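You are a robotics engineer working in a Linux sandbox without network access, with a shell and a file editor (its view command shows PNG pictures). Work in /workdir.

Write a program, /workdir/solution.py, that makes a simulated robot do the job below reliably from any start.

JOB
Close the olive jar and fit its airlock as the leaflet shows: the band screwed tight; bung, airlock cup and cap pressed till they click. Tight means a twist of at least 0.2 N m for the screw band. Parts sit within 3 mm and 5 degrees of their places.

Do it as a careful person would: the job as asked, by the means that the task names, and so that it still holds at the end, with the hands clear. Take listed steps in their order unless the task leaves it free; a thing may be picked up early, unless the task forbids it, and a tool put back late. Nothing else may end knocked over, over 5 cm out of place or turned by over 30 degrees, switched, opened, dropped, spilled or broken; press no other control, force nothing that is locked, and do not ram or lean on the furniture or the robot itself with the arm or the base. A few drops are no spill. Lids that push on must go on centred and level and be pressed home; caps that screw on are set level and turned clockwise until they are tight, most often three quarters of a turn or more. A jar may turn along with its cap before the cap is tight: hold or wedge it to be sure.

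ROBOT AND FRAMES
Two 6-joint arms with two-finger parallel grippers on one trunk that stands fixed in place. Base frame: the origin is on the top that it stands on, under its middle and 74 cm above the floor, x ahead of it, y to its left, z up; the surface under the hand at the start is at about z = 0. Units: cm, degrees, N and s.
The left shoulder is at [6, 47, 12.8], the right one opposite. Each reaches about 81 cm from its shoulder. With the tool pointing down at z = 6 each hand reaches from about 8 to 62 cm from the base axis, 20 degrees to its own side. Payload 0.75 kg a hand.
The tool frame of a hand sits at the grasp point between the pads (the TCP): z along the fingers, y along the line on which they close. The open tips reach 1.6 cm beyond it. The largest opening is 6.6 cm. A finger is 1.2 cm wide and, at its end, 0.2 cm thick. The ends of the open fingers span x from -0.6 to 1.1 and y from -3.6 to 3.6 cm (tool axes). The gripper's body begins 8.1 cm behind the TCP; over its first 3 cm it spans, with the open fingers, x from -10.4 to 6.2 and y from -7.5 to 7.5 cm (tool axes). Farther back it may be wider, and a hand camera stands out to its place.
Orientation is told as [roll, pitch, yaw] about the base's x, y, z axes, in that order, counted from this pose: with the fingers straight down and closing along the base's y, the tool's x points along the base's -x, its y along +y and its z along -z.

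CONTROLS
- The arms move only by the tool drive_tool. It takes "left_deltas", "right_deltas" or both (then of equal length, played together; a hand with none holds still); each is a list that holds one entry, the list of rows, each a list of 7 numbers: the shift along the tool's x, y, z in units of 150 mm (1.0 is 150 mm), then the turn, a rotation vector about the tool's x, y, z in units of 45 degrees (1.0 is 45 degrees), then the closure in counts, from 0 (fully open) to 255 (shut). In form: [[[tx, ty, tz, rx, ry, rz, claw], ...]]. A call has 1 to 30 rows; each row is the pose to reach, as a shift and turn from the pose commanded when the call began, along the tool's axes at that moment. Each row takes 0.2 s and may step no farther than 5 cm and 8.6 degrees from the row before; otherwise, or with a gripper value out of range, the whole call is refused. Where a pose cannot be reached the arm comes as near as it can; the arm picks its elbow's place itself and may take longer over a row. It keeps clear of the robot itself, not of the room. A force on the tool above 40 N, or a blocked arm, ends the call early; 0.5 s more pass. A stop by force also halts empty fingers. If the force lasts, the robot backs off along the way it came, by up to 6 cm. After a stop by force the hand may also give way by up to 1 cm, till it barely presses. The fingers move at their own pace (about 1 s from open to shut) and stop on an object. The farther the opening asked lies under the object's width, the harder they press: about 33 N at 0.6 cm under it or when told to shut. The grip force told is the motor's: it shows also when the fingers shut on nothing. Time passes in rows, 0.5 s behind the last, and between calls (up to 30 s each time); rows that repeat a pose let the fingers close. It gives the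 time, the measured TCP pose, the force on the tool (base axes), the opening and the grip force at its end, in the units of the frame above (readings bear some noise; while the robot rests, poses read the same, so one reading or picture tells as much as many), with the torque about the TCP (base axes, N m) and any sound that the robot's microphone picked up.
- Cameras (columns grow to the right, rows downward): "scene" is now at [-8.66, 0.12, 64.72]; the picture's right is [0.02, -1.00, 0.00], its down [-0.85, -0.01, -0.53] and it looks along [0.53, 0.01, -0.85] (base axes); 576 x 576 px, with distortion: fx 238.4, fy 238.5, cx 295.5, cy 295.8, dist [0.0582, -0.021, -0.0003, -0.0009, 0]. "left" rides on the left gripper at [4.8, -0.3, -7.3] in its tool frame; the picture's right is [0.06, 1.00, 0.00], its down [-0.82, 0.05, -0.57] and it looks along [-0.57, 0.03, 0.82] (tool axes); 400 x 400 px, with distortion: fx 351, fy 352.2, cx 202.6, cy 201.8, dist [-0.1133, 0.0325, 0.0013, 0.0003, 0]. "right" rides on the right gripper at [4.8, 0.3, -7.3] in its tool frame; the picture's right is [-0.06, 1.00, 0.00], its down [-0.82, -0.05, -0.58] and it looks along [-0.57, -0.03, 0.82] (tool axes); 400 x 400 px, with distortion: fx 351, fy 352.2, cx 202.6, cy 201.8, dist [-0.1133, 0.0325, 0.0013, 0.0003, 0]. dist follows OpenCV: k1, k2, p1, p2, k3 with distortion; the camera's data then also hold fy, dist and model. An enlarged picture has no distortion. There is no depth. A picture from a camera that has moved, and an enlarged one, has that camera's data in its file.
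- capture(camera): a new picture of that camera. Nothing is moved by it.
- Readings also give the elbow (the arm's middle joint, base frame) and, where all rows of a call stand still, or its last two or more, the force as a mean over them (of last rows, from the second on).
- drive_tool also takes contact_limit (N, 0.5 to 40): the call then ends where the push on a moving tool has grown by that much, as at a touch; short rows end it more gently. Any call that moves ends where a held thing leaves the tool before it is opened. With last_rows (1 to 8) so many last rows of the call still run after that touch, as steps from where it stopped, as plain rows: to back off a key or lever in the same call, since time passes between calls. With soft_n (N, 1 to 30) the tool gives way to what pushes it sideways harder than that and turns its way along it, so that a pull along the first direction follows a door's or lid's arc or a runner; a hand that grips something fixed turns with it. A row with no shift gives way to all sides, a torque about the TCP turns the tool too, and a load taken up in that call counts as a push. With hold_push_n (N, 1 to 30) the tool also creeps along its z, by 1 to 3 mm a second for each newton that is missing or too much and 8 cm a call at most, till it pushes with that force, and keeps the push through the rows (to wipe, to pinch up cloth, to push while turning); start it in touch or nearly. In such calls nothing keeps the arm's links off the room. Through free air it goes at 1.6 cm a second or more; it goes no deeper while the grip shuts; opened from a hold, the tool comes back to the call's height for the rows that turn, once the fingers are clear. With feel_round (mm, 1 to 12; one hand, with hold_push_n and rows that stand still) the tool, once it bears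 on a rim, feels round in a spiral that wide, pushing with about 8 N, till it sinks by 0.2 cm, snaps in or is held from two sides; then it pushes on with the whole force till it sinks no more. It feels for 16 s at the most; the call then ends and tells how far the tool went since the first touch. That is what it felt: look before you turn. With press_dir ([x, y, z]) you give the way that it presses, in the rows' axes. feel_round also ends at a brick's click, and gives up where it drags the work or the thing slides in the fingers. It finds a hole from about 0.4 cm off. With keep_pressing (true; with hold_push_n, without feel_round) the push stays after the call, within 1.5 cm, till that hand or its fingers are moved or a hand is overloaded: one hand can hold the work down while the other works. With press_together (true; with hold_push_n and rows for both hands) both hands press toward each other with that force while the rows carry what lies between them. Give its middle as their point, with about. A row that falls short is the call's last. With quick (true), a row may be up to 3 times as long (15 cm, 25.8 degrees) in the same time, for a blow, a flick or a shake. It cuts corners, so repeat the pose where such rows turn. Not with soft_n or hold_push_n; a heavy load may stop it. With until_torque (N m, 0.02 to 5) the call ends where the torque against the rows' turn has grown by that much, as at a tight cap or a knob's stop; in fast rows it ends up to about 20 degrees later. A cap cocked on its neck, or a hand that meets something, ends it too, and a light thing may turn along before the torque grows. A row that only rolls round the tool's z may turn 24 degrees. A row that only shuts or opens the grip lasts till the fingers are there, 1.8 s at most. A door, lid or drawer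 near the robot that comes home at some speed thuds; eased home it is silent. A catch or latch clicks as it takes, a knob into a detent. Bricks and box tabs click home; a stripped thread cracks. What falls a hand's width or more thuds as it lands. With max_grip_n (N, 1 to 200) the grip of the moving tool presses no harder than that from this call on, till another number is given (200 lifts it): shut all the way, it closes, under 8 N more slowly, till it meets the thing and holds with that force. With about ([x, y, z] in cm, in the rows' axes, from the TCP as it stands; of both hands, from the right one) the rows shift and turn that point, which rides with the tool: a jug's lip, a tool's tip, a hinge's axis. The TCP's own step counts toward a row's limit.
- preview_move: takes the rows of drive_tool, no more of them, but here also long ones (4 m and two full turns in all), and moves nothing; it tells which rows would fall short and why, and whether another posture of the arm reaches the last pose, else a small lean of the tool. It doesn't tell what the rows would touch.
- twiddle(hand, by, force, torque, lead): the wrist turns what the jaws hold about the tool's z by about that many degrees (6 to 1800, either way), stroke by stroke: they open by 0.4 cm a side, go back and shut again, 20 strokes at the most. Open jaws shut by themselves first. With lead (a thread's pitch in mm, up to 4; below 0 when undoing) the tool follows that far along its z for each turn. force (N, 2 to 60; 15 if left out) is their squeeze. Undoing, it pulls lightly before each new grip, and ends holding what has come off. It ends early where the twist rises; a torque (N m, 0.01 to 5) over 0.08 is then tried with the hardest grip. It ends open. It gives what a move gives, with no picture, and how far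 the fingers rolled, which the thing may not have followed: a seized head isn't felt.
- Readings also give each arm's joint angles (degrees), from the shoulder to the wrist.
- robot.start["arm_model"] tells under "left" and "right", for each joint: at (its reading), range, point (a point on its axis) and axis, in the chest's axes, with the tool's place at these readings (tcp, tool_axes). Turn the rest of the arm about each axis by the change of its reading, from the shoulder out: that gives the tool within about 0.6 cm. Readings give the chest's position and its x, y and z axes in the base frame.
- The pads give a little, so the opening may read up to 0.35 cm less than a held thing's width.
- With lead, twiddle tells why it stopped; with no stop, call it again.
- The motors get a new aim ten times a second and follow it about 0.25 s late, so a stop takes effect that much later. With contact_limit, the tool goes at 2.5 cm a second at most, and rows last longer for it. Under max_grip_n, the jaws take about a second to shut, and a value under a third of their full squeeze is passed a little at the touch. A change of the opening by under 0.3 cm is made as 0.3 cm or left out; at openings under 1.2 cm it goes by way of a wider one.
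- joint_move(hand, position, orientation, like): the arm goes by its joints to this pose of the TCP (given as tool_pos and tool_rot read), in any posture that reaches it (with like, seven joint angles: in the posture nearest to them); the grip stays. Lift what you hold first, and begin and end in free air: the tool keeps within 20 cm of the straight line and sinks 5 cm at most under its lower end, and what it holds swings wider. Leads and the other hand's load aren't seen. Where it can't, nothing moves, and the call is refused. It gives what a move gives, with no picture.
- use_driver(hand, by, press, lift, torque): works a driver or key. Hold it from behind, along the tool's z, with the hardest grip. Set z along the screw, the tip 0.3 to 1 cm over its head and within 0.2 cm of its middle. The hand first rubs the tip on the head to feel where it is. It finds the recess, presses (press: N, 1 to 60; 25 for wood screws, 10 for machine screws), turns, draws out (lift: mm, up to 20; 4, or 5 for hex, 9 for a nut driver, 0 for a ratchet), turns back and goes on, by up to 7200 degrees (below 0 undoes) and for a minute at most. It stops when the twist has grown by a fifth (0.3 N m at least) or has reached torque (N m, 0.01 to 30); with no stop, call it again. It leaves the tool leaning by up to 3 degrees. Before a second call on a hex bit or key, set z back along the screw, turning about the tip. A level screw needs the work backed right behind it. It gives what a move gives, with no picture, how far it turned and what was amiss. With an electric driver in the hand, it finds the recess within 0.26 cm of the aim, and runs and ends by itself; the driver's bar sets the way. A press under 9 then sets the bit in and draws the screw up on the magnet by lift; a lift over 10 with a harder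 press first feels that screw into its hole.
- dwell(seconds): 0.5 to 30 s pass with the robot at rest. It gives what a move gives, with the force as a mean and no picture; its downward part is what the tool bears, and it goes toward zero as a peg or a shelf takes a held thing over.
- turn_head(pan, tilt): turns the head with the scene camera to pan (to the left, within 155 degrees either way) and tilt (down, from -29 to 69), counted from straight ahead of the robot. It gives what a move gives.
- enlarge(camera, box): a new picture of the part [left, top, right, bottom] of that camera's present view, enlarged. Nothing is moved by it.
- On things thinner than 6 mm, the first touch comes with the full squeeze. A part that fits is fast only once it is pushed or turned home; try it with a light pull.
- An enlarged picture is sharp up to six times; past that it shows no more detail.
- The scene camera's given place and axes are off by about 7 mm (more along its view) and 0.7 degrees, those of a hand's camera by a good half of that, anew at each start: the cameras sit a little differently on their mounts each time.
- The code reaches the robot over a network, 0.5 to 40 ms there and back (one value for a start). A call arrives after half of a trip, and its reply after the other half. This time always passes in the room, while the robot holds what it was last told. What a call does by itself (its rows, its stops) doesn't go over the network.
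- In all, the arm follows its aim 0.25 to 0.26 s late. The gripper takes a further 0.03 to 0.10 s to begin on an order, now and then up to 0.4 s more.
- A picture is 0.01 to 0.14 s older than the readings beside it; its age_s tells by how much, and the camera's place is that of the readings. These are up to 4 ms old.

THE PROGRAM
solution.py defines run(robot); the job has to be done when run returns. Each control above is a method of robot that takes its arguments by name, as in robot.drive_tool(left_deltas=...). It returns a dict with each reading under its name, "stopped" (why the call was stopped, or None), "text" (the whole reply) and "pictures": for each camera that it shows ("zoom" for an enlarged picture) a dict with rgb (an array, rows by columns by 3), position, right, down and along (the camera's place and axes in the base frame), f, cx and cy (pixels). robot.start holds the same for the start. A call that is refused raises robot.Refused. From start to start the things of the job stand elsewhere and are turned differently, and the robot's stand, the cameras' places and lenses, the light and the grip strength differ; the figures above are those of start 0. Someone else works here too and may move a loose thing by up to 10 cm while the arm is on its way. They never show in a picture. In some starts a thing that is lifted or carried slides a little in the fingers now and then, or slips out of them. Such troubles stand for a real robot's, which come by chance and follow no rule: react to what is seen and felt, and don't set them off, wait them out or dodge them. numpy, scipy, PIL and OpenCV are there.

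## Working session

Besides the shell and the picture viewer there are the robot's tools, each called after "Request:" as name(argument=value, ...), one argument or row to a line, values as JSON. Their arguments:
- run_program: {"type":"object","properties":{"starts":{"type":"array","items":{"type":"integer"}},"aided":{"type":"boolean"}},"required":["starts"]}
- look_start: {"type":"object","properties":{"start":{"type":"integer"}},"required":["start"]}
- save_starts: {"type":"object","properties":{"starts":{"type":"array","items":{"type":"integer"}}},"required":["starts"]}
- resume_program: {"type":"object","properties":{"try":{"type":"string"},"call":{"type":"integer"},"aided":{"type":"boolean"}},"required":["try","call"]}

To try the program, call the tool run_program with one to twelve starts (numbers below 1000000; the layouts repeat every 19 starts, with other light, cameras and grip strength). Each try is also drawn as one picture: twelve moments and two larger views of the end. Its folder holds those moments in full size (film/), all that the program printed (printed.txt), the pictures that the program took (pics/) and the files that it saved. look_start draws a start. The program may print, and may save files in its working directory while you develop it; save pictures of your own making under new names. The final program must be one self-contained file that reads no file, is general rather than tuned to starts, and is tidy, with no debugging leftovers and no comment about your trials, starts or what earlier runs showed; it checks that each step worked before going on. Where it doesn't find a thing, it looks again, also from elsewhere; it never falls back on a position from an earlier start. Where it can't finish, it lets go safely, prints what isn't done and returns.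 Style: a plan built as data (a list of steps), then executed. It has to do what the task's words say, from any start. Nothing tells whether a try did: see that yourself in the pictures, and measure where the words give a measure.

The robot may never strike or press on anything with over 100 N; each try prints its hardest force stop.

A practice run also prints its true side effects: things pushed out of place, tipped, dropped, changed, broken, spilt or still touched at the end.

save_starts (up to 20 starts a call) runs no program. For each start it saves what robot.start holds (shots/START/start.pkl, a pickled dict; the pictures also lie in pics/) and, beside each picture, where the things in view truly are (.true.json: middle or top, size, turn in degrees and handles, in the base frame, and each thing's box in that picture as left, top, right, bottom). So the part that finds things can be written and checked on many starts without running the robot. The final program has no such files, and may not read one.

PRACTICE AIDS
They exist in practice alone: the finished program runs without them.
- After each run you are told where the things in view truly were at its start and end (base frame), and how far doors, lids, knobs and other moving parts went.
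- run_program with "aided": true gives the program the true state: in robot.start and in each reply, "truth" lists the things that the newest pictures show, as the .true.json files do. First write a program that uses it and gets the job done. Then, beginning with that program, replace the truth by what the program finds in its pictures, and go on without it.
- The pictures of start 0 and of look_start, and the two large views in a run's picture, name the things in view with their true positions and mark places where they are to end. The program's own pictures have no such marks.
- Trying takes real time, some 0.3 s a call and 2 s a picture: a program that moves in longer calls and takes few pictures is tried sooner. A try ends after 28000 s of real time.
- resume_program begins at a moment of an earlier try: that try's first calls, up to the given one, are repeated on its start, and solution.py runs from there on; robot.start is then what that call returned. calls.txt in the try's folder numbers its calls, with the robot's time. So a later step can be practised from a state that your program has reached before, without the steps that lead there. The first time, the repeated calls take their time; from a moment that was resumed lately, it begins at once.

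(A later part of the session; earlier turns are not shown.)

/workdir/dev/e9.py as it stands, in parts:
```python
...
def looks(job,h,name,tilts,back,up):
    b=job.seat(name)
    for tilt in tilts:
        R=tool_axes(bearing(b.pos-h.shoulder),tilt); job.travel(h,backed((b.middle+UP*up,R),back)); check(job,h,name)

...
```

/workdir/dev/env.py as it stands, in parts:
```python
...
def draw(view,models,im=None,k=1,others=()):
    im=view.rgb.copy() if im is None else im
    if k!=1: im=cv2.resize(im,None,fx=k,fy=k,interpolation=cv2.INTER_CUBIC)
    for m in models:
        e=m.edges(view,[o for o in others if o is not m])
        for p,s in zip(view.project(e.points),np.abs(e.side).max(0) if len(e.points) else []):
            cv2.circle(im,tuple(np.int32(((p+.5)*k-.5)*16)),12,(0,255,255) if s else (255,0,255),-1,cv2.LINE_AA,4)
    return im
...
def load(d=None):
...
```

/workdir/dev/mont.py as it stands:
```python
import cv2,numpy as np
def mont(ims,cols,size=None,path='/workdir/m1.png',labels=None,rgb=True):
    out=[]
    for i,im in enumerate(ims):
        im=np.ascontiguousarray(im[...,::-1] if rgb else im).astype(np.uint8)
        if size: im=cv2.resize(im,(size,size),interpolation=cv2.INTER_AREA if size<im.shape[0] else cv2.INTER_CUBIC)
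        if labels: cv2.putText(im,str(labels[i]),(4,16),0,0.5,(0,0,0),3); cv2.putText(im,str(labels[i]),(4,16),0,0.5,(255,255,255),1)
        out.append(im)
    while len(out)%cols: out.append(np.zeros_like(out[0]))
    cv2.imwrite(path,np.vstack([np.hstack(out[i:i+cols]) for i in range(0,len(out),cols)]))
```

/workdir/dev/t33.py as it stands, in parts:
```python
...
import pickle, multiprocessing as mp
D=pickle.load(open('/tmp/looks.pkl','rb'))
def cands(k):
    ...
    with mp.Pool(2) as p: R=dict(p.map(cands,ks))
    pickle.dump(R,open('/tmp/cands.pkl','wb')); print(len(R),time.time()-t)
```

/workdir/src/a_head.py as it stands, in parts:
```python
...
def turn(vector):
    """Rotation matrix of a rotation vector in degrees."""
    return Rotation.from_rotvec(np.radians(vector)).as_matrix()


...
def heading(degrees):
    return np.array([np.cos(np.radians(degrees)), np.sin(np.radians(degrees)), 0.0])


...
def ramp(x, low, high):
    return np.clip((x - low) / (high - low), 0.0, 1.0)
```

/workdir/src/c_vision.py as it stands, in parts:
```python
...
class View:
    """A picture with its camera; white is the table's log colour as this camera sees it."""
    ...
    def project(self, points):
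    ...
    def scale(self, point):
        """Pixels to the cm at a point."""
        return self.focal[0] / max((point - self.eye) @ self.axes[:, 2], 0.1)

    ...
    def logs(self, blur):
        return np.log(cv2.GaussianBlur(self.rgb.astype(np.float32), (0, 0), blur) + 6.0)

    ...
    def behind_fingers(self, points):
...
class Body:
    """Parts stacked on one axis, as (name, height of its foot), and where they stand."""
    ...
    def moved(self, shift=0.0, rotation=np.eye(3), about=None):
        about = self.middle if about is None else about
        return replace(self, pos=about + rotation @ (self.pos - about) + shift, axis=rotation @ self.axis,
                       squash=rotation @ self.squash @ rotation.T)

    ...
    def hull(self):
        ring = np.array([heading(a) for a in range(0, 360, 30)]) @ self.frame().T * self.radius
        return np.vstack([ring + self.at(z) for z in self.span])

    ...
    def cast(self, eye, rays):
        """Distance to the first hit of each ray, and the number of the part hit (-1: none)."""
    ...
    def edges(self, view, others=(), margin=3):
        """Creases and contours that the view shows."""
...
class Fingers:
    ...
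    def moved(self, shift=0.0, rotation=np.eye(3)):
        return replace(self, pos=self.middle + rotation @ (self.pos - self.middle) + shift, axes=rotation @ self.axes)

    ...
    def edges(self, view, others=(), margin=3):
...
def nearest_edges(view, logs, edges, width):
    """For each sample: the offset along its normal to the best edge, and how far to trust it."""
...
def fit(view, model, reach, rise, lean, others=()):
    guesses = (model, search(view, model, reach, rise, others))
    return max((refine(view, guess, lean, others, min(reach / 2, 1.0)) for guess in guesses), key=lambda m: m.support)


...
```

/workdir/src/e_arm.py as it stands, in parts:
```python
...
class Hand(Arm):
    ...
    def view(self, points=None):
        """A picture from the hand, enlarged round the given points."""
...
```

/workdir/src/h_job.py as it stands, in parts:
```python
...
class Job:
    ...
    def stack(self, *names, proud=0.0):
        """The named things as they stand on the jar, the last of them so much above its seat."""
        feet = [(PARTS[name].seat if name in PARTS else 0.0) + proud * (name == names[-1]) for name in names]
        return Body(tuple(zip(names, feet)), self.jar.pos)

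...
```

```bash
cd /workdir/dev && cat > t34.py <<'EOF'
from env import *
import pickle
D=pickle.load(open('/tmp/looks.pkl','rb')); R=pickle.load(open('/tmp/cands.pkl','rb'))
def feats(view,body):
    fine=np.clip(view.scale(body.middle)/45.,.7,1.6); logs=view.logs(.8*fine)
    e=body.edges(view)
    if len(e.points)<10: return 0,0
    off,trust=nearest_edges(view,logs,e,1.2*fine)
    inner=np.abs(e.side).max(0)==0
    hits=ramp(trust,.15,.4)*(np.abs(off)<1.5*fine)
    crease=hits[inner].mean() if inner.any() else 0
    # explained
    px=np.clip(view.project(body.hull()),0,view.size-1)
    G=np.stack(np.meshgrid(*np.linspace(px.min(0),px.max(0),70).T),-1).reshape(-1,2)
    rays=view.rays(G); dist,num=body.cast(view.eye,rays); seen=num>=0
    seen[seen]=~view.behind_fingers(view.eye+rays[seen]*dist[seen,None])
    G=G[seen]; u,v=np.round(G).astype(int).T
    g=np.hypot(*(cv2.Sobel(logs.max(-1),cv2.CV_32F,*o,scale=fine/8) for o in((1,0),(0,1))))[v,u]
    w=ramp(g,.012,.03)
    P=view.project(e.points); d=np.linalg.norm(G[:,None]-P,axis=2).min(1)/view.scale(body.middle)
    stray=(w*ramp(d,.1,.16)).sum()/len(w)
    return crease,stray
for k in sorted(R,key=lambda k:(D[k][1],D[k][2])):
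    tag,name,tilt,c,vv=D[k]; v=View.__new__(View); v.__dict__.update(vv)
    best={}
    for s,b,o in R[k]:
        b=Body(**b); cr,st=feats(v,b); m=(b.support+o)/2
        if s not in best or m>best[s][0]: best[s]=(m,cr,st)
    print(f'{k:3} {tag:18} {name:6} {tilt:5} |',' | '.join(f"{'*' if abs(s-tilt)<15 else ' '}{s:3} {m:.2f} c{cr:.2f} s{st:.3f}" for s,(m,cr,st) in best.items()))
EOF
python3 t34.py
```

```text
  0 038_start10:17     band       0 | *  0 0.95 c0.82 s0.002 |  180 0.61 c0.12 s0.054
  2 038_start10:19     band       0 | *  0 0.97 c0.95 s0.052 |   90 0.41 c0.17 s0.142 |  180 0.69 c0.19 s0.089
 74 039_start19:153    band       0 | *  0 0.95 c0.95 s0.072 |   90 0.43 c0.40 s0.109 |  180 0.65 c0.38 s0.123
 86 039_start20:74     band       0 | *  0 0.95 c0.82 s0.024 |   90 0.42 c0.17 s0.145 |  180 0.62 c0.27 s0.116
114 039_start26:101    band       0 | *  0 0.93 c1.00 s0.001 |  180 0.71 c0.21 s0.089
124 039_start28:69     band       0 | *  0 0.90 c0.94 s0.021 |   90 0.32 c0.33 s0.166 |  180 0.62 c0.40 s0.085
136 039_start29:52     band       0 | *  0 0.95 c0.97 s0.001 |  180 0.65 c0.09 s0.093
180 039_start35:70     band       0 | *  0 0.92 c0.89 s0.013 |   90 0.31 c0.10 s0.134 |  180 0.64 c0.32 s0.079
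192 039_start36:66     band       0 | *  0 0.94 c0.99 s0.030 |  180 0.71 c0.57 s0.115
210 035_start11:93     band       0 | *  0 0.87 c0.90 s0.061 |   90 0.41 c0.21 s0.133 |  180 0.60 c0.42 s0.113
232 035_start15:73     band       0 | *  0 0.93 c0.98 s0.000 |  180 0.65 c0.08 s0.074
 39 038_start2:24      band     180 |    0 0.68 c0.29 s0.096 | *180 0.94 c0.93 s0.026
 40 038_start2:25      band     180 |    0 0.66 c0.28 s0.138 |   90 0.36 c0.20 s0.138 | *180 0.83 c0.76 s0.037
 41 038_start2:26      band     180 |    0 0.74 c0.22 s0.146 |   90 0.44 c0.31 s0.146 | *180 0.82 c0.48 s0.080
 36 038_start17:31     bung       0 | *  0 0.94 c0.80 s0.050 |   64 0.83 c0.17 s0.122 |   90 0.57 c0.12 s0.158 |  180 0.66 c0.21 s0.043
 38 038_start17:33     bung       0 | *  0 0.97 c0.81 s0.020 |   64 0.73 c0.20 s0.064 |   90 0.65 c0.10 s0.128 |  180 0.77 c0.14 s0.042
 96 039_start22:93     bung       0 | *  0 0.97 c0.87 s0.026 |   64 0.76 c0.22 s0.069 |   90 0.64 c0.14 s0.133 |  180 0.78 c0.13 s0.048
106 039_start25:94     bung       0 | *  0 0.97 c0.89 s0.047 |   64 0.82 c0.39 s0.100 |   90 0.64 c0.48 s0.155 |  180 0.85 c0.41 s0.081
116 039_start26:144    bung       0 | *  0 0.97 c0.92 s0.027 |   64 0.74 c0.22 s0.091 |   90 0.71 c0.22 s0.067 |  180 0.61 c0.26 s0.067
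126 039_start28:97     bung       0 | *  0 0.98 c0.87 s0.032 |   64 0.79 c0.31 s0.079 |   90 0.65 c0.31 s0.135 |  180 0.83 c0.25 s0.050
146 039_start31:73     bung       0 | *  0 0.98 c0.83 s0.027 |   64 0.73 c0.17 s0.081 |   90 0.70 c0.10 s0.093 |  180 0.76 c0.17 s0.036
154 039_start32:184    bung       0 | *  0 0.98 c0.78 s0.047 |   64 0.74 c0.18 s0.113 |   90 0.54 c0.27 s0.144 |  180 0.97 c0.12 s0.053
166 039_start33:80     bung       0 | *  0 0.99 c0.86 s0.034 |   64 0.76 c0.25 s0.089 |   90 0.63 c0.16 s0.154 |  180 0.77 c0.20 s0.059
202 035_start1:91      bung       0 | *  0 0.97 c0.80 s0.030 |   64 0.75 c0.18 s0.085 |   90 0.61 c0.16 s0.121 |  180 0.81 c0.14 s0.058
220 035_start13:117    bung       0 | *  0 0.98 c0.88 s0.033 |   64 0.75 c0.23 s0.117 |   90 0.59 c0.29 s0.151 |  180 0.94 c0.08 s0.059
 11 038_start11:31     bung      90 |    0 0.54 c0.18 s0.071 |   64 0.82 c0.21 s0.071 | * 90 0.99 c0.68 s0.055 |  180 0.58 c0.12 s0.055
 12 038_start11:32     bung      90 |    0 0.58 c0.22 s0.105 |   64 0.62 c0.17 s0.113 | * 90 0.97 c0.64 s0.054 |  180 0.56 c0.12 s0.111
 13 038_start11:33     bung      90 |    0 0.57 c0.19 s0.131 |   64 0.61 c0.12 s0.140 | * 90 0.97 c0.61 s0.098 |  180 0.54 c0.11 s0.134
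 51 038_start3:33      bung      90 |    0 0.49 c0.19 s0.096 |   64 0.83 c0.24 s0.084 | * 90 0.96 c0.76 s0.066 |  180 0.54 c0.10 s0.063
 52 038_start3:34      bung      90 |    0 0.59 c0.19 s0.078 |   64 0.98 c0.72 s0.049 | * 90 0.98 c0.72 s0.049 |  180 0.62 c0.09 s0.062
 53 038_start3:35      bung      90 |    0 0.61 c0.20 s0.114 |   64 0.66 c0.22 s0.107 | * 90 0.97 c0.62 s0.049 |  180 0.57 c0.10 s0.121
 62 038_start9:46      bung      90 |    0 0.72 c0.33 s0.084 |   64 0.66 c0.34 s0.115 | * 90 0.62 c0.39 s0.088 |  180 0.68 c0.34 s0.071
 63 038_start9:47      bung      90 |    0 0.74 c0.36 s0.089 |   64 0.65 c0.34 s0.111 | * 90 0.62 c0.40 s0.092 |  180 0.65 c0.32 s0.110
 64 038_start9:48      bung      90 |    0 0.80 c0.42 s0.116 |   64 0.69 c0.36 s0.138 | * 90 0.66 c0.49 s0.088 |  180 0.68 c0.34 s0.156
 65 038_start9:49      bung      90 |    0 0.67 c0.53 s0.189 |   64 0.77 c0.59 s0.190 | * 90 0.79 c0.63 s0.187 |  180 0.65 c0.58 s0.231
169 039_start33:114    bung      90 |    0 0.43 c0.22 s0.051 |   64 0.84 c0.20 s0.049 | * 90 0.98 c0.76 s0.016 |  180 0.45 c0.08 s0.026
170 039_start33:121    bung      90 |    0 0.56 c0.19 s0.047 |   64 0.68 c0.31 s0.053 | * 90 0.96 c0.78 s0.009 |  180 0.54 c0.16 s0.041
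168 039_start33:97     bung     180 |    0 0.85 c0.15 s0.143 |   64 0.61 c0.29 s0.157 |   90 0.57 c0.18 s0.218 | *180 0.92 c0.90 s0.019
238 037_start9:54      bung     180 |    0 0.80 c0.32 s0.120 |   64 0.80 c0.14 s0.121 |   90 0.77 c0.23 s0.128 | *180 0.98 c0.83 s0.064
239 037_start9:57      bung     180 |    0 0.92 c0.25 s0.160 |   64 0.69 c0.25 s0.171 |   90 0.58 c0.20 s0.233 | *180 0.84 c0.77 s0.066
240 037_start9:177     bung     180 |    0 0.71 c0.32 s0.086 |   64 0.70 c0.22 s0.101 |   90 0.72 c0.23 s0.099 | *180 0.98 c0.81 s0.052
110 039_start25:299    cap        0 | *  0 0.94 c0.60 s0.093 |   90 0.55 c0.20 s0.167 |  180 0.95 c0.25 s0.087
120 039_start26:309    cap        0 | *  0 0.96 c0.72 s0.070 |   90 0.57 c0.29 s0.120 |  180 0.97 c0.29 s0.074
132 039_start28:215    cap        0 | *  0 0.93 c0.64 s0.045 |   90 0.72 c0.17 s0.095 |  180 0.95 c0.23 s0.048
160 039_start32:338    cap        0 | *  0 0.94 c0.70 s0.000 |   90 0.89 c0.17 s0.002 |  180 0.97 c0.17 s0.008
176 039_start33:239    cap        0 | *  0 0.94 c0.55 s0.097 |   90 0.54 c0.19 s0.140 |  180 0.92 c0.33 s0.092
188 039_start35:216    cap        0 | *  0 0.68 c0.64 s0.062 |   90 0.38 c0.14 s0.181 |  180 0.62 c0.15 s0.063
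206 035_start1:182     cap        0 | *  0 0.94 c0.58 s0.061 |   90 0.79 c0.24 s0.056 |  180 0.93 c0.17 s0.066
226 035_start13:274    cap        0 | *  0 0.93 c0.74 s0.001 |   90 0.86 c0.00 s0.001 |  180 0.95 c0.09 s0.006
 76 039_start19:230    cup       90 | * 90 0.78 c0.54 s0.021 |  180 0.60 c0.05 s0.033
 88 039_start20:163    cup       90 | * 90 0.77 c0.35 s0.057 |  180 0.51 c0.11 s0.037
128 039_start28:146    cup       90 | * 90 0.83 c0.59 s0.072 |  180 0.45 c0.13 s0.070
156 039_start32:243    cup       90 | * 90 0.96 c0.67 s0.015 |  180 0.54 c0.04 s0.038
172 039_start33:181    cup       90 | * 90 0.95 c0.43 s0.029 |  180 0.47 c0.02 s0.033
184 039_start35:162    cup       90 | * 90 0.83 c0.48 s0.082 |  180 0.52 c0.23 s0.072
212 035_start11:160    cup       90 | * 90 0.68 c0.49 s0.057 |  180 0.46 c0.14 s0.053
 78 039_start19:260    float      0 | *  0 0.98 c0.58 s0.004 |   90 0.68 c0.13 s0.010 |  180 0.94 c0.38 s0.010
 90 039_start20:198    float      0 | *  0 0.95 c0.59 s0.001 |   90 0.71 c0.16 s0.011 |  180 0.91 c0.48 s0.001
100 039_start22:208    float      0 | *  0 0.97 c0.54 s0.003 |   90 0.73 c0.13 s0.010 |  180 0.97 c0.24 s0.003
108 039_start25:273    float      0 | *  0 0.94 c0.56 s0.004 |   90 0.55 c0.09 s0.045 |  180 0.99 c0.25 s0.005
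118 039_start26:281    float      0 | *  0 0.99 c0.84 s0.000 |   90 0.53 c0.08 s0.032 |  180 0.99 c0.00 s0.000
130 039_start28:195    float      0 | *  0 0.97 c0.66 s0.005 |   90 0.70 c0.26 s0.012 |  180 0.97 c0.32 s0.005
140 039_start29:176    float      0 | *  0 0.97 c0.39 s0.001 |   90 0.75 c0.17 s0.007 |  180 0.79 c0.44 s0.002
148 039_start31:156    float      0 | *  0 0.98 c0.52 s0.004 |   90 0.69 c0.31 s0.012 |  180 0.82 c0.27 s0.004
158 039_start32:312    float      0 | *  0 0.96 c0.55 s0.001 |   90 0.55 c0.09 s0.022 |  180 0.91 c0.22 s0.002
174 039_start33:220    float      0 | *  0 0.98 c0.61 s0.001 |   90 0.49 c0.00 s0.061 |  180 0.75 c0.22 s0.001
186 039_start35:199    float      0 | *  0 0.95 c0.65 s0.001 |   90 0.72 c0.25 s0.009 |  180 0.94 c0.21 s0.002
196 039_start36:162    float      0 | *  0 0.94 c0.62 s0.016 |   90 0.74 c0.24 s0.020 |  180 0.89 c0.47 s0.019
204 035_start1:163     float      0 | *  0 0.99 c0.32 s0.002 |   90 0.55 c0.07 s0.024 |  180 0.86 c0.16 s0.003
214 035_start11:211    float      0 | *  0 0.98 c0.61 s0.001 |   90 0.73 c0.23 s0.002 |  180 0.98 c0.23 s0.001
224 035_start13:242    float      0 | *  0 0.98 c0.56 s0.002 |   90 0.55 c0.10 s0.023 |  180 0.94 c0.25 s0.003
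236 035_start15:181    float      0 | *  0 0.96 c0.51 s0.009 |   90 0.72 c0.37 s0.014 |  180 0.89 c0.23 s0.009
  3 038_start10:20     float     90 |    0 0.48 c0.19 s0.004 | * 90 0.96 c0.60 s0.000 |  180 0.48 c0.11 s0.000
  4 038_start10:21     float     90 |    0 0.46 c0.05 s0.044 | * 90 0.97 c0.77 s0.000 |  180 0.44 c0.06 s0.035
  5 038_start10:22     float     90 |    0 0.34 c0.19 s0.107 | * 90 0.93 c0.52 s0.008 |  180 0.34 c0.14 s0.102
  6 038_start10:23     float     90 |    0 0.34 c0.07 s0.161 | * 90 0.94 c0.93 s0.048 |  180 0.30 c0.08 s0.073
 16 038_start15:17     float     90 |    0 0.55 c0.11 s0.004 | * 90 0.96 c0.55 s0.006 |  180 0.57 c0.04 s0.014
 24 038_start16:17     float     90 |    0 0.60 c0.12 s0.035 | * 90 0.95 c0.57 s0.015 |  180 0.61 c0.09 s0.026
 25 038_start16:18     float     90 |    0 0.66 c0.18 s0.003 | * 90 0.93 c0.75 s0.014 |  180 0.63 c0.16 s0.002
 42 038_start2:27      float     90 |    0 0.61 c0.10 s0.009 | * 90 0.98 c0.51 s0.004 |  180 0.61 c0.05 s0.006
 43 038_start2:28      float     90 |    0 0.73 c0.05 s0.027 | * 90 0.98 c0.57 s0.002 |  180 0.74 c0.12 s0.027
 44 038_start2:29      float     90 |    0 0.47 c0.02 s0.040 | * 90 0.98 c0.37 s0.003 |  180 0.46 c0.00 s0.046
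 20 038_start15:21     lid        0 | *  0 0.98 c0.83 s0.028 |  133 0.94 c0.08 s0.075 |  180 0.90 c0.08 s0.072
 22 038_start15:23     lid        0 | *  0 0.97 c0.72 s0.053 |  133 0.44 c0.17 s0.116 |  180 0.87 c0.23 s0.092
 28 038_start16:21     lid        0 | *  0 0.97 c0.81 s0.030 |  133 0.95 c0.13 s0.079 |  180 0.83 c0.07 s0.088
 30 038_start16:23     lid        0 | *  0 0.96 c0.73 s0.036 |  133 0.52 c0.13 s0.126 |  180 0.86 c0.19 s0.084
 50 038_start3:32      lid        0 | *  0 0.77 c0.86 s0.050 |  133 0.47 c0.17 s0.146 |  180 0.45 c0.23 s0.135
 58 038_start9:42      lid        0 | *  0 0.98 c0.85 s0.032 |  133 0.95 c0.16 s0.069 |  180 0.90 c0.07 s0.089
 60 038_start9:44      lid        0 | *  0 0.98 c0.80 s0.039 |  133 0.43 c0.19 s0.120 |  180 0.79 c0.20 s0.091
 94 039_start22:34     lid        0 | *  0 0.93 c0.72 s0.047 |  133 0.51 c0.22 s0.128 |  180 0.77 c0.21 s0.096
104 039_start25:58     lid        0 | *  0 0.97 c0.79 s0.054 |  133 0.51 c0.20 s0.120 |  180 0.91 c0.21 s0.107
144 039_start31:37     lid        0 | *  0 0.92 c0.78 s0.027 |  133 0.43 c0.22 s0.109 |  180 0.92 c0.19 s0.071
152 039_start32:43     lid        0 | *  0 0.95 c0.69 s0.044 |  133 0.46 c0.20 s0.113 |  180 0.93 c0.14 s0.097
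164 039_start33:38     lid        0 | *  0 0.94 c0.69 s0.040 |  133 0.51 c0.21 s0.086 |  180 0.90 c0.23 s0.096
200 035_start1:47      lid        0 | *  0 0.93 c0.70 s0.028 |  133 0.59 c0.22 s0.086 |  180 0.80 c0.13 s0.074
218 035_start13:42     lid        0 | *  0 0.92 c0.67 s0.046 |  133 0.46 c0.12 s0.106 |  180 0.92 c0.14 s0.097
 14 038_start11:34     seal       0 | *  0 0.96 c1.00 s0.001 |  180 0.88 c0.00 s0.000
 72 039_start19:77     seal       0 | *  0 0.93 c0.98 s0.013 |  180 0.60 c0.27 s0.020
 84 039_start20:38     seal       0 | *  0 0.96 c0.98 s0.003 |  180 0.54 c0.17 s0.001
112 039_start26:27     seal       0 | *  0 0.96 c0.96 s0.006 |  180 0.61 c0.36 s0.008
122 039_start28:18     seal       0 | *  0 0.95 c1.00 s0.007 |  180 0.67 c0.42 s0.010
134 039_start29:22     seal       0 | *  0 0.94 c0.93 s0.008 |  180 0.62 c0.18 s0.005
178 039_start35:18     seal       0 | *  0 0.95 c0.93 s0.009 |  180 0.72 c0.19 s0.017
190 039_start36:19     seal       0 | *  0 0.96 c0.93 s0.012 |  180 0.56 c0.37 s0.084
208 035_start11:23     seal       0 | *  0 0.98 c0.98 s0.005 |  180 0.66 c0.19 s0.015
230 035_start15:24     seal       0 | *  0 0.93 c0.97 s0.012 |  180 0.70 c0.23 s0.023
 68 039_start19:26     seal     180 |    0 0.81 c0.26 s0.232 | *180 0.84 c0.79 s0.062
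 69 039_start19:41     seal     180 |    0 0.70 c0.57 s0.227 | *180 0.81 c0.79 s0.069
 70 039_start19:55     seal     180 |    0 0.81 c0.24 s0.248 | *180 0.85 c0.83 s0.070
 71 039_start19:70     seal     180 |    0 0.81 c0.27 s0.243 | *180 0.87 c0.81 s0.068
  8 038_start10:25     weight     0 | *  0 0.96 c0.93 s0.009 |  127 0.90 c0.22 s0.066 |  180 0.95 c0.38 s0.077
 10 038_start10:27     weight     0 | *  0 0.96 c0.67 s0.022 |  127 0.54 c0.23 s0.106 |  180 0.70 c0.49 s0.073
 26 038_start16:19     weight     0 | *  0 0.89 c0.76 s0.064 |  127 0.67 c0.26 s0.152 |  180 0.70 c0.27 s0.135
 46 038_start2:31      weight     0 | *  0 0.91 c0.74 s0.015 |  127 0.67 c0.24 s0.085 |  180 0.75 c0.41 s0.070
 66 039_start19:5      weight     0 | *  0 0.92 c0.89 s0.006 |  127 0.77 c0.30 s0.080 |  180 0.89 c0.33 s0.073
 80 039_start20:5      weight     0 | *  0 0.88 c0.74 s0.023 |  127 0.72 c0.15 s0.090 |  180 0.77 c0.01 s0.090
 82 039_start20:14     weight     0 | *  0 0.90 c0.84 s0.066 |  127 0.70 c0.15 s0.134 |  180 0.80 c0.32 s0.132
 92 039_start22:5      weight     0 | *  0 0.96 c0.88 s0.014 |  127 0.77 c0.15 s0.081 |  180 0.90 c0.36 s0.071
102 039_start25:5      weight     0 | *  0 0.97 c0.92 s0.045 |  127 0.79 c0.35 s0.115 |  180 0.86 c0.42 s0.118
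142 039_start31:5      weight     0 | *  0 0.96 c0.73 s0.005 |  127 0.68 c0.21 s0.080 |  180 0.71 c0.40 s0.049
150 039_start32:5      weight     0 | *  0 0.92 c0.81 s0.024 |  127 0.69 c0.33 s0.098 |  180 0.83 c0.37 s0.085
162 039_start33:5      weight     0 | *  0 0.91 c0.92 s0.071 |  127 0.89 c0.36 s0.135 |  180 0.89 c0.43 s0.152
198 035_start1:5       weight     0 | *  0 1.00 c0.94 s0.021 |  127 0.90 c0.20 s0.066 |  180 1.00 c0.15 s0.073
216 035_start13:5      weight     0 | *  0 0.90 c0.79 s0.027 |  127 0.64 c0.24 s0.111 |  180 0.77 c0.38 s0.096
228 035_start15:5      weight     0 | *  0 0.97 c0.87 s0.031 |  127 0.79 c0.32 s0.094 |  180 0.93 c0.42 s0.087
 17 038_start15:18     weight   124 |    0 0.60 c0.05 s0.064 | *127 0.95 c0.78 s0.026 |  180 0.53 c0.26 s0.082
 18 038_start15:19     weight   124 |    0 0.37 c0.11 s0.173 | *127 0.71 c0.70 s0.103 |  180 0.38 c0.14 s0.178
 19 038_start15:20     weight   124 |    0 0.34 c0.27 s0.166 | *127 0.82 c0.75 s0.136 |  180 0.43 c0.24 s0.252
 32 038_start17:27     weight   124 |    0 0.52 c0.15 s0.092 | *127 0.90 c0.77 s0.028 |  180 0.47 c0.10 s0.100
 33 038_start17:28     weight   124 |    0 0.49 c0.11 s0.109 | *127 0.88 c0.79 s0.037 |  180 0.42 c0.08 s0.103
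 34 038_start17:29     weight   124 |    0 0.30 c0.23 s0.182 | *127 0.75 c0.71 s0.074 |  180 0.32 c0.09 s0.136
 35 038_start17:30     weight   124 |    0 0.40 c0.18 s0.176 | *127 0.67 c0.34 s0.102 |  180 0.31 c0.16 s0.133
 48 038_start3:30      weight   124 |    0 0.59 c0.03 s0.071 | *127 0.93 c0.85 s0.004 |  180 0.52 c0.25 s0.089
 49 038_start3:31      weight   124 |    0 0.37 c0.10 s0.150 | *127 0.73 c0.66 s0.059 |  180 0.36 c0.07 s0.140
 54 038_start9:38      weight   124 |    0 0.57 c0.14 s0.130 | *127 0.93 c0.83 s0.021 |  180 0.58 c0.14 s0.118
 55 038_start9:39      weight   124 |    0 0.65 c0.08 s0.018 | *127 0.95 c0.85 s0.003 |  180 0.64 c0.14 s0.040
 56 038_start9:40      weight   124 |    0 0.67 c0.03 s0.021 | *127 0.93 c0.88 s0.003 |  180 0.59 c0.15 s0.021
 57 038_start9:41      weight   124 |    0 0.48 c0.02 s0.048 | *127 0.77 c0.60 s0.010 |  180 0.51 c0.06 s0.031
```

```bash
cd /workdir/dev && cat ed.py sh.py && cat > t35.py <<'EOF'
from env import *
import pickle
D=pickle.load(open('/tmp/looks.pkl','rb')); R=pickle.load(open('/tmp/cands.pkl','rb'))
ims=[]
for k in (62,63,64,65,35,41,68,69):
    tag,name,tilt,c,vv=D[k]; v=View.__new__(View); v.__dict__.update(vv)
    b=max([(Body(**b),o) for s,b,o in R[k] if abs(s-tilt)<15],key=lambda x:x[0].support+x[1])[0]
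    ims.append(cv2.resize(draw(v,[b]),(400,400)))
cv2.imwrite('/workdir/m1.png',np.vstack([np.hstack(ims[:4]),np.hstack(ims[4:])])[...,::-1])
EOF
python3 t35.py
```

```text
def sub(p,*pairs):
    p='/workdir/'+p; s=open(p).read()
    for a,b in zip(pairs[::2],pairs[1::2]):
        assert a in s,(p,a); s=s.replace(a,b)
    open(p,'w').write(s)
"""sh.py [s=400] [-r] RUN_START:n,n,n ... : show fits"""
from env import *
a=sys.argv[1:]; raw='-r' in a; guess='-g' in a; a=[x for x in a if x[0]!='-']; size=400
if a[0].startswith('s='): size=int(a.pop(0)[2:])
ims=[];lab=[]
for x in a:
    d,ns=x.split(':'); r,st=d.split('_'); S=load(f'/workdir/runs/{int(r):03d}_start{st}')
    for i in map(int,ns.split(',')):
        s=S[i]; v=s['view']; ms=([s['guess' if guess else 'body']] if 'body' in s else [])+s.get('others',[])
        k=2 if size>450 else 1
        ims.append(v.rgb if raw else draw(v,ms,k=k,others=s.get('others',[]))); lab.append(f"{d}:{i} {s['tag']} {ms[0].support if ms else 0:.2f}")
mont(ims,min(len(ims),1600//size),size,labels=lab)
```

View /workdir/m1.png

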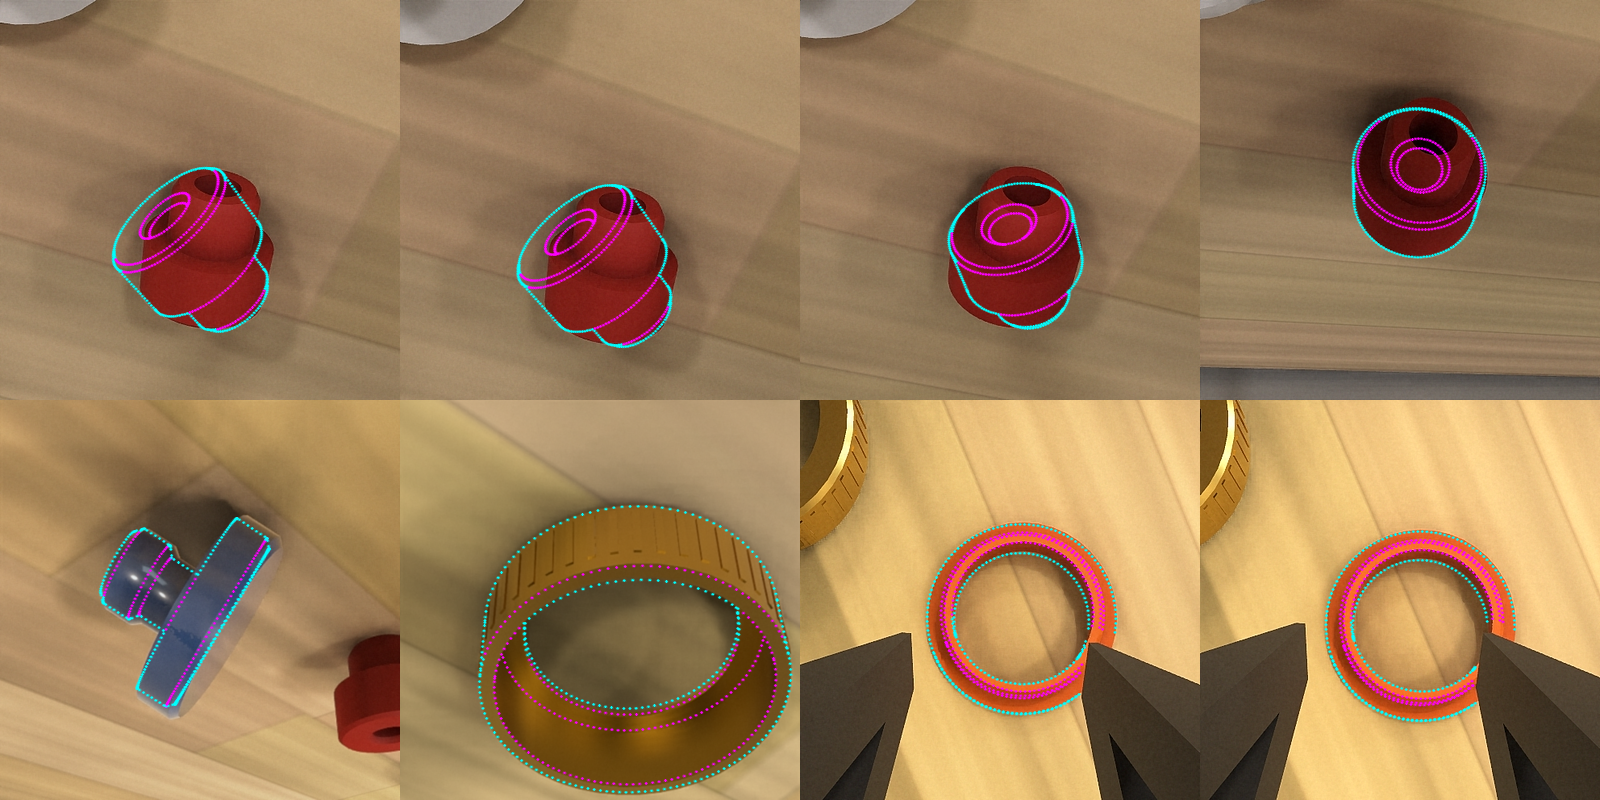

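```bash
cd /workdir/dev && grep -n "STATE\|THOUGHT\|TUMBLE" ../runs/038_start9/log.txt; cat > t35.py <<'EOF'
from env import *
import pickle
D=pickle.load(open('/tmp/looks.pkl','rb')); R=pickle.load(open('/tmp/cands.pkl','rb'))
ims=[]
for k in (62,63,64,65):
    tag,name,tilt,c,vv=D[k]; v=View.__new__(View); v.__dict__.update(vv)
    b=max([(Body(**b),o) for s,b,o in R[k] if abs(s-180)<15],key=lambda x:x[0].support+x[1])[0]
    print(c,b.middle,b.slant,b.support)
    ims.append(cv2.resize(draw(v,[b]),(400,400)))
    b=max([fit(v,b.moved(0.,turn(s*heading(a))),1.5,1.5,10) for s in (10,20) for a in range(0,360,60)],key=lambda b:b.support)
    print('   ',b.middle,b.slant,b.support)
    ims.append(cv2.resize(draw(v,[b]),(400,400)))
cv2.imwrite('/workdir/m1.png',np.vstack([np.hstack(ims[::2]),np.hstack(ims[1::2])])[...,::-1])
EOF
python3 t35.py
```

```text
9:[19 53] TUMBLE weight 105.75194338380683 [ 46.04 -16.47  11.37]
23:[39 99] TUMBLE lid 112.9945629111268 [ 46.07 -16.68  14.08]
41:[61 145] TUMBLE bung 118.60726553581695 [ 46.73 -17.31  10.55]
44:[75 161] STATE lies weight ([39.0, -19.0, 1.5], 124)
45:[75 161] THOUGHT (array([ 38.32, -17.66,   1.43]), 127.00000000000001)
46:[84 191] STATE lies lid ([53.9, -25.5, 1.1], 0)
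47:[84 191] THOUGHT (array([ 53.11, -24.03,   1.1 ]), 0.0)
48:[93 202] STATE lies bung ([59.1, -20.1, 1.3], 90)
49:[93 202] THOUGHT (array([ 58.12, -18.55,   1.4 ]), 90.0)
[ 59.1 -20.1   1.3] [ 59.79 -19.99   1.94] 177.28878354483462 0.4579299160334618
    [ 59.7  -20.03   2.21] 170.95541962744977 0.5631739792314548
[ 59.1 -20.1   1.3] [ 59.67 -19.99   1.93] 175.81782540234184 0.4415516899627389
    [ 59.9  -19.92   1.77] 158.4467052279413 0.5490237797532126
[ 59.1 -20.1   1.3] [ 59.7  -19.97   1.77] 176.84193193098284 0.47370046461927945
    [ 59.4  -20.1    2.37] 158.94058644088767 0.6368335194564892
[ 59.1 -20.1   1.3] [ 59.99 -19.92   1.58] 179.32971003218108 0.45065071046814437
    [ 61.29 -19.34   0.89] 160.83907995843123 0.5951906160543893
```

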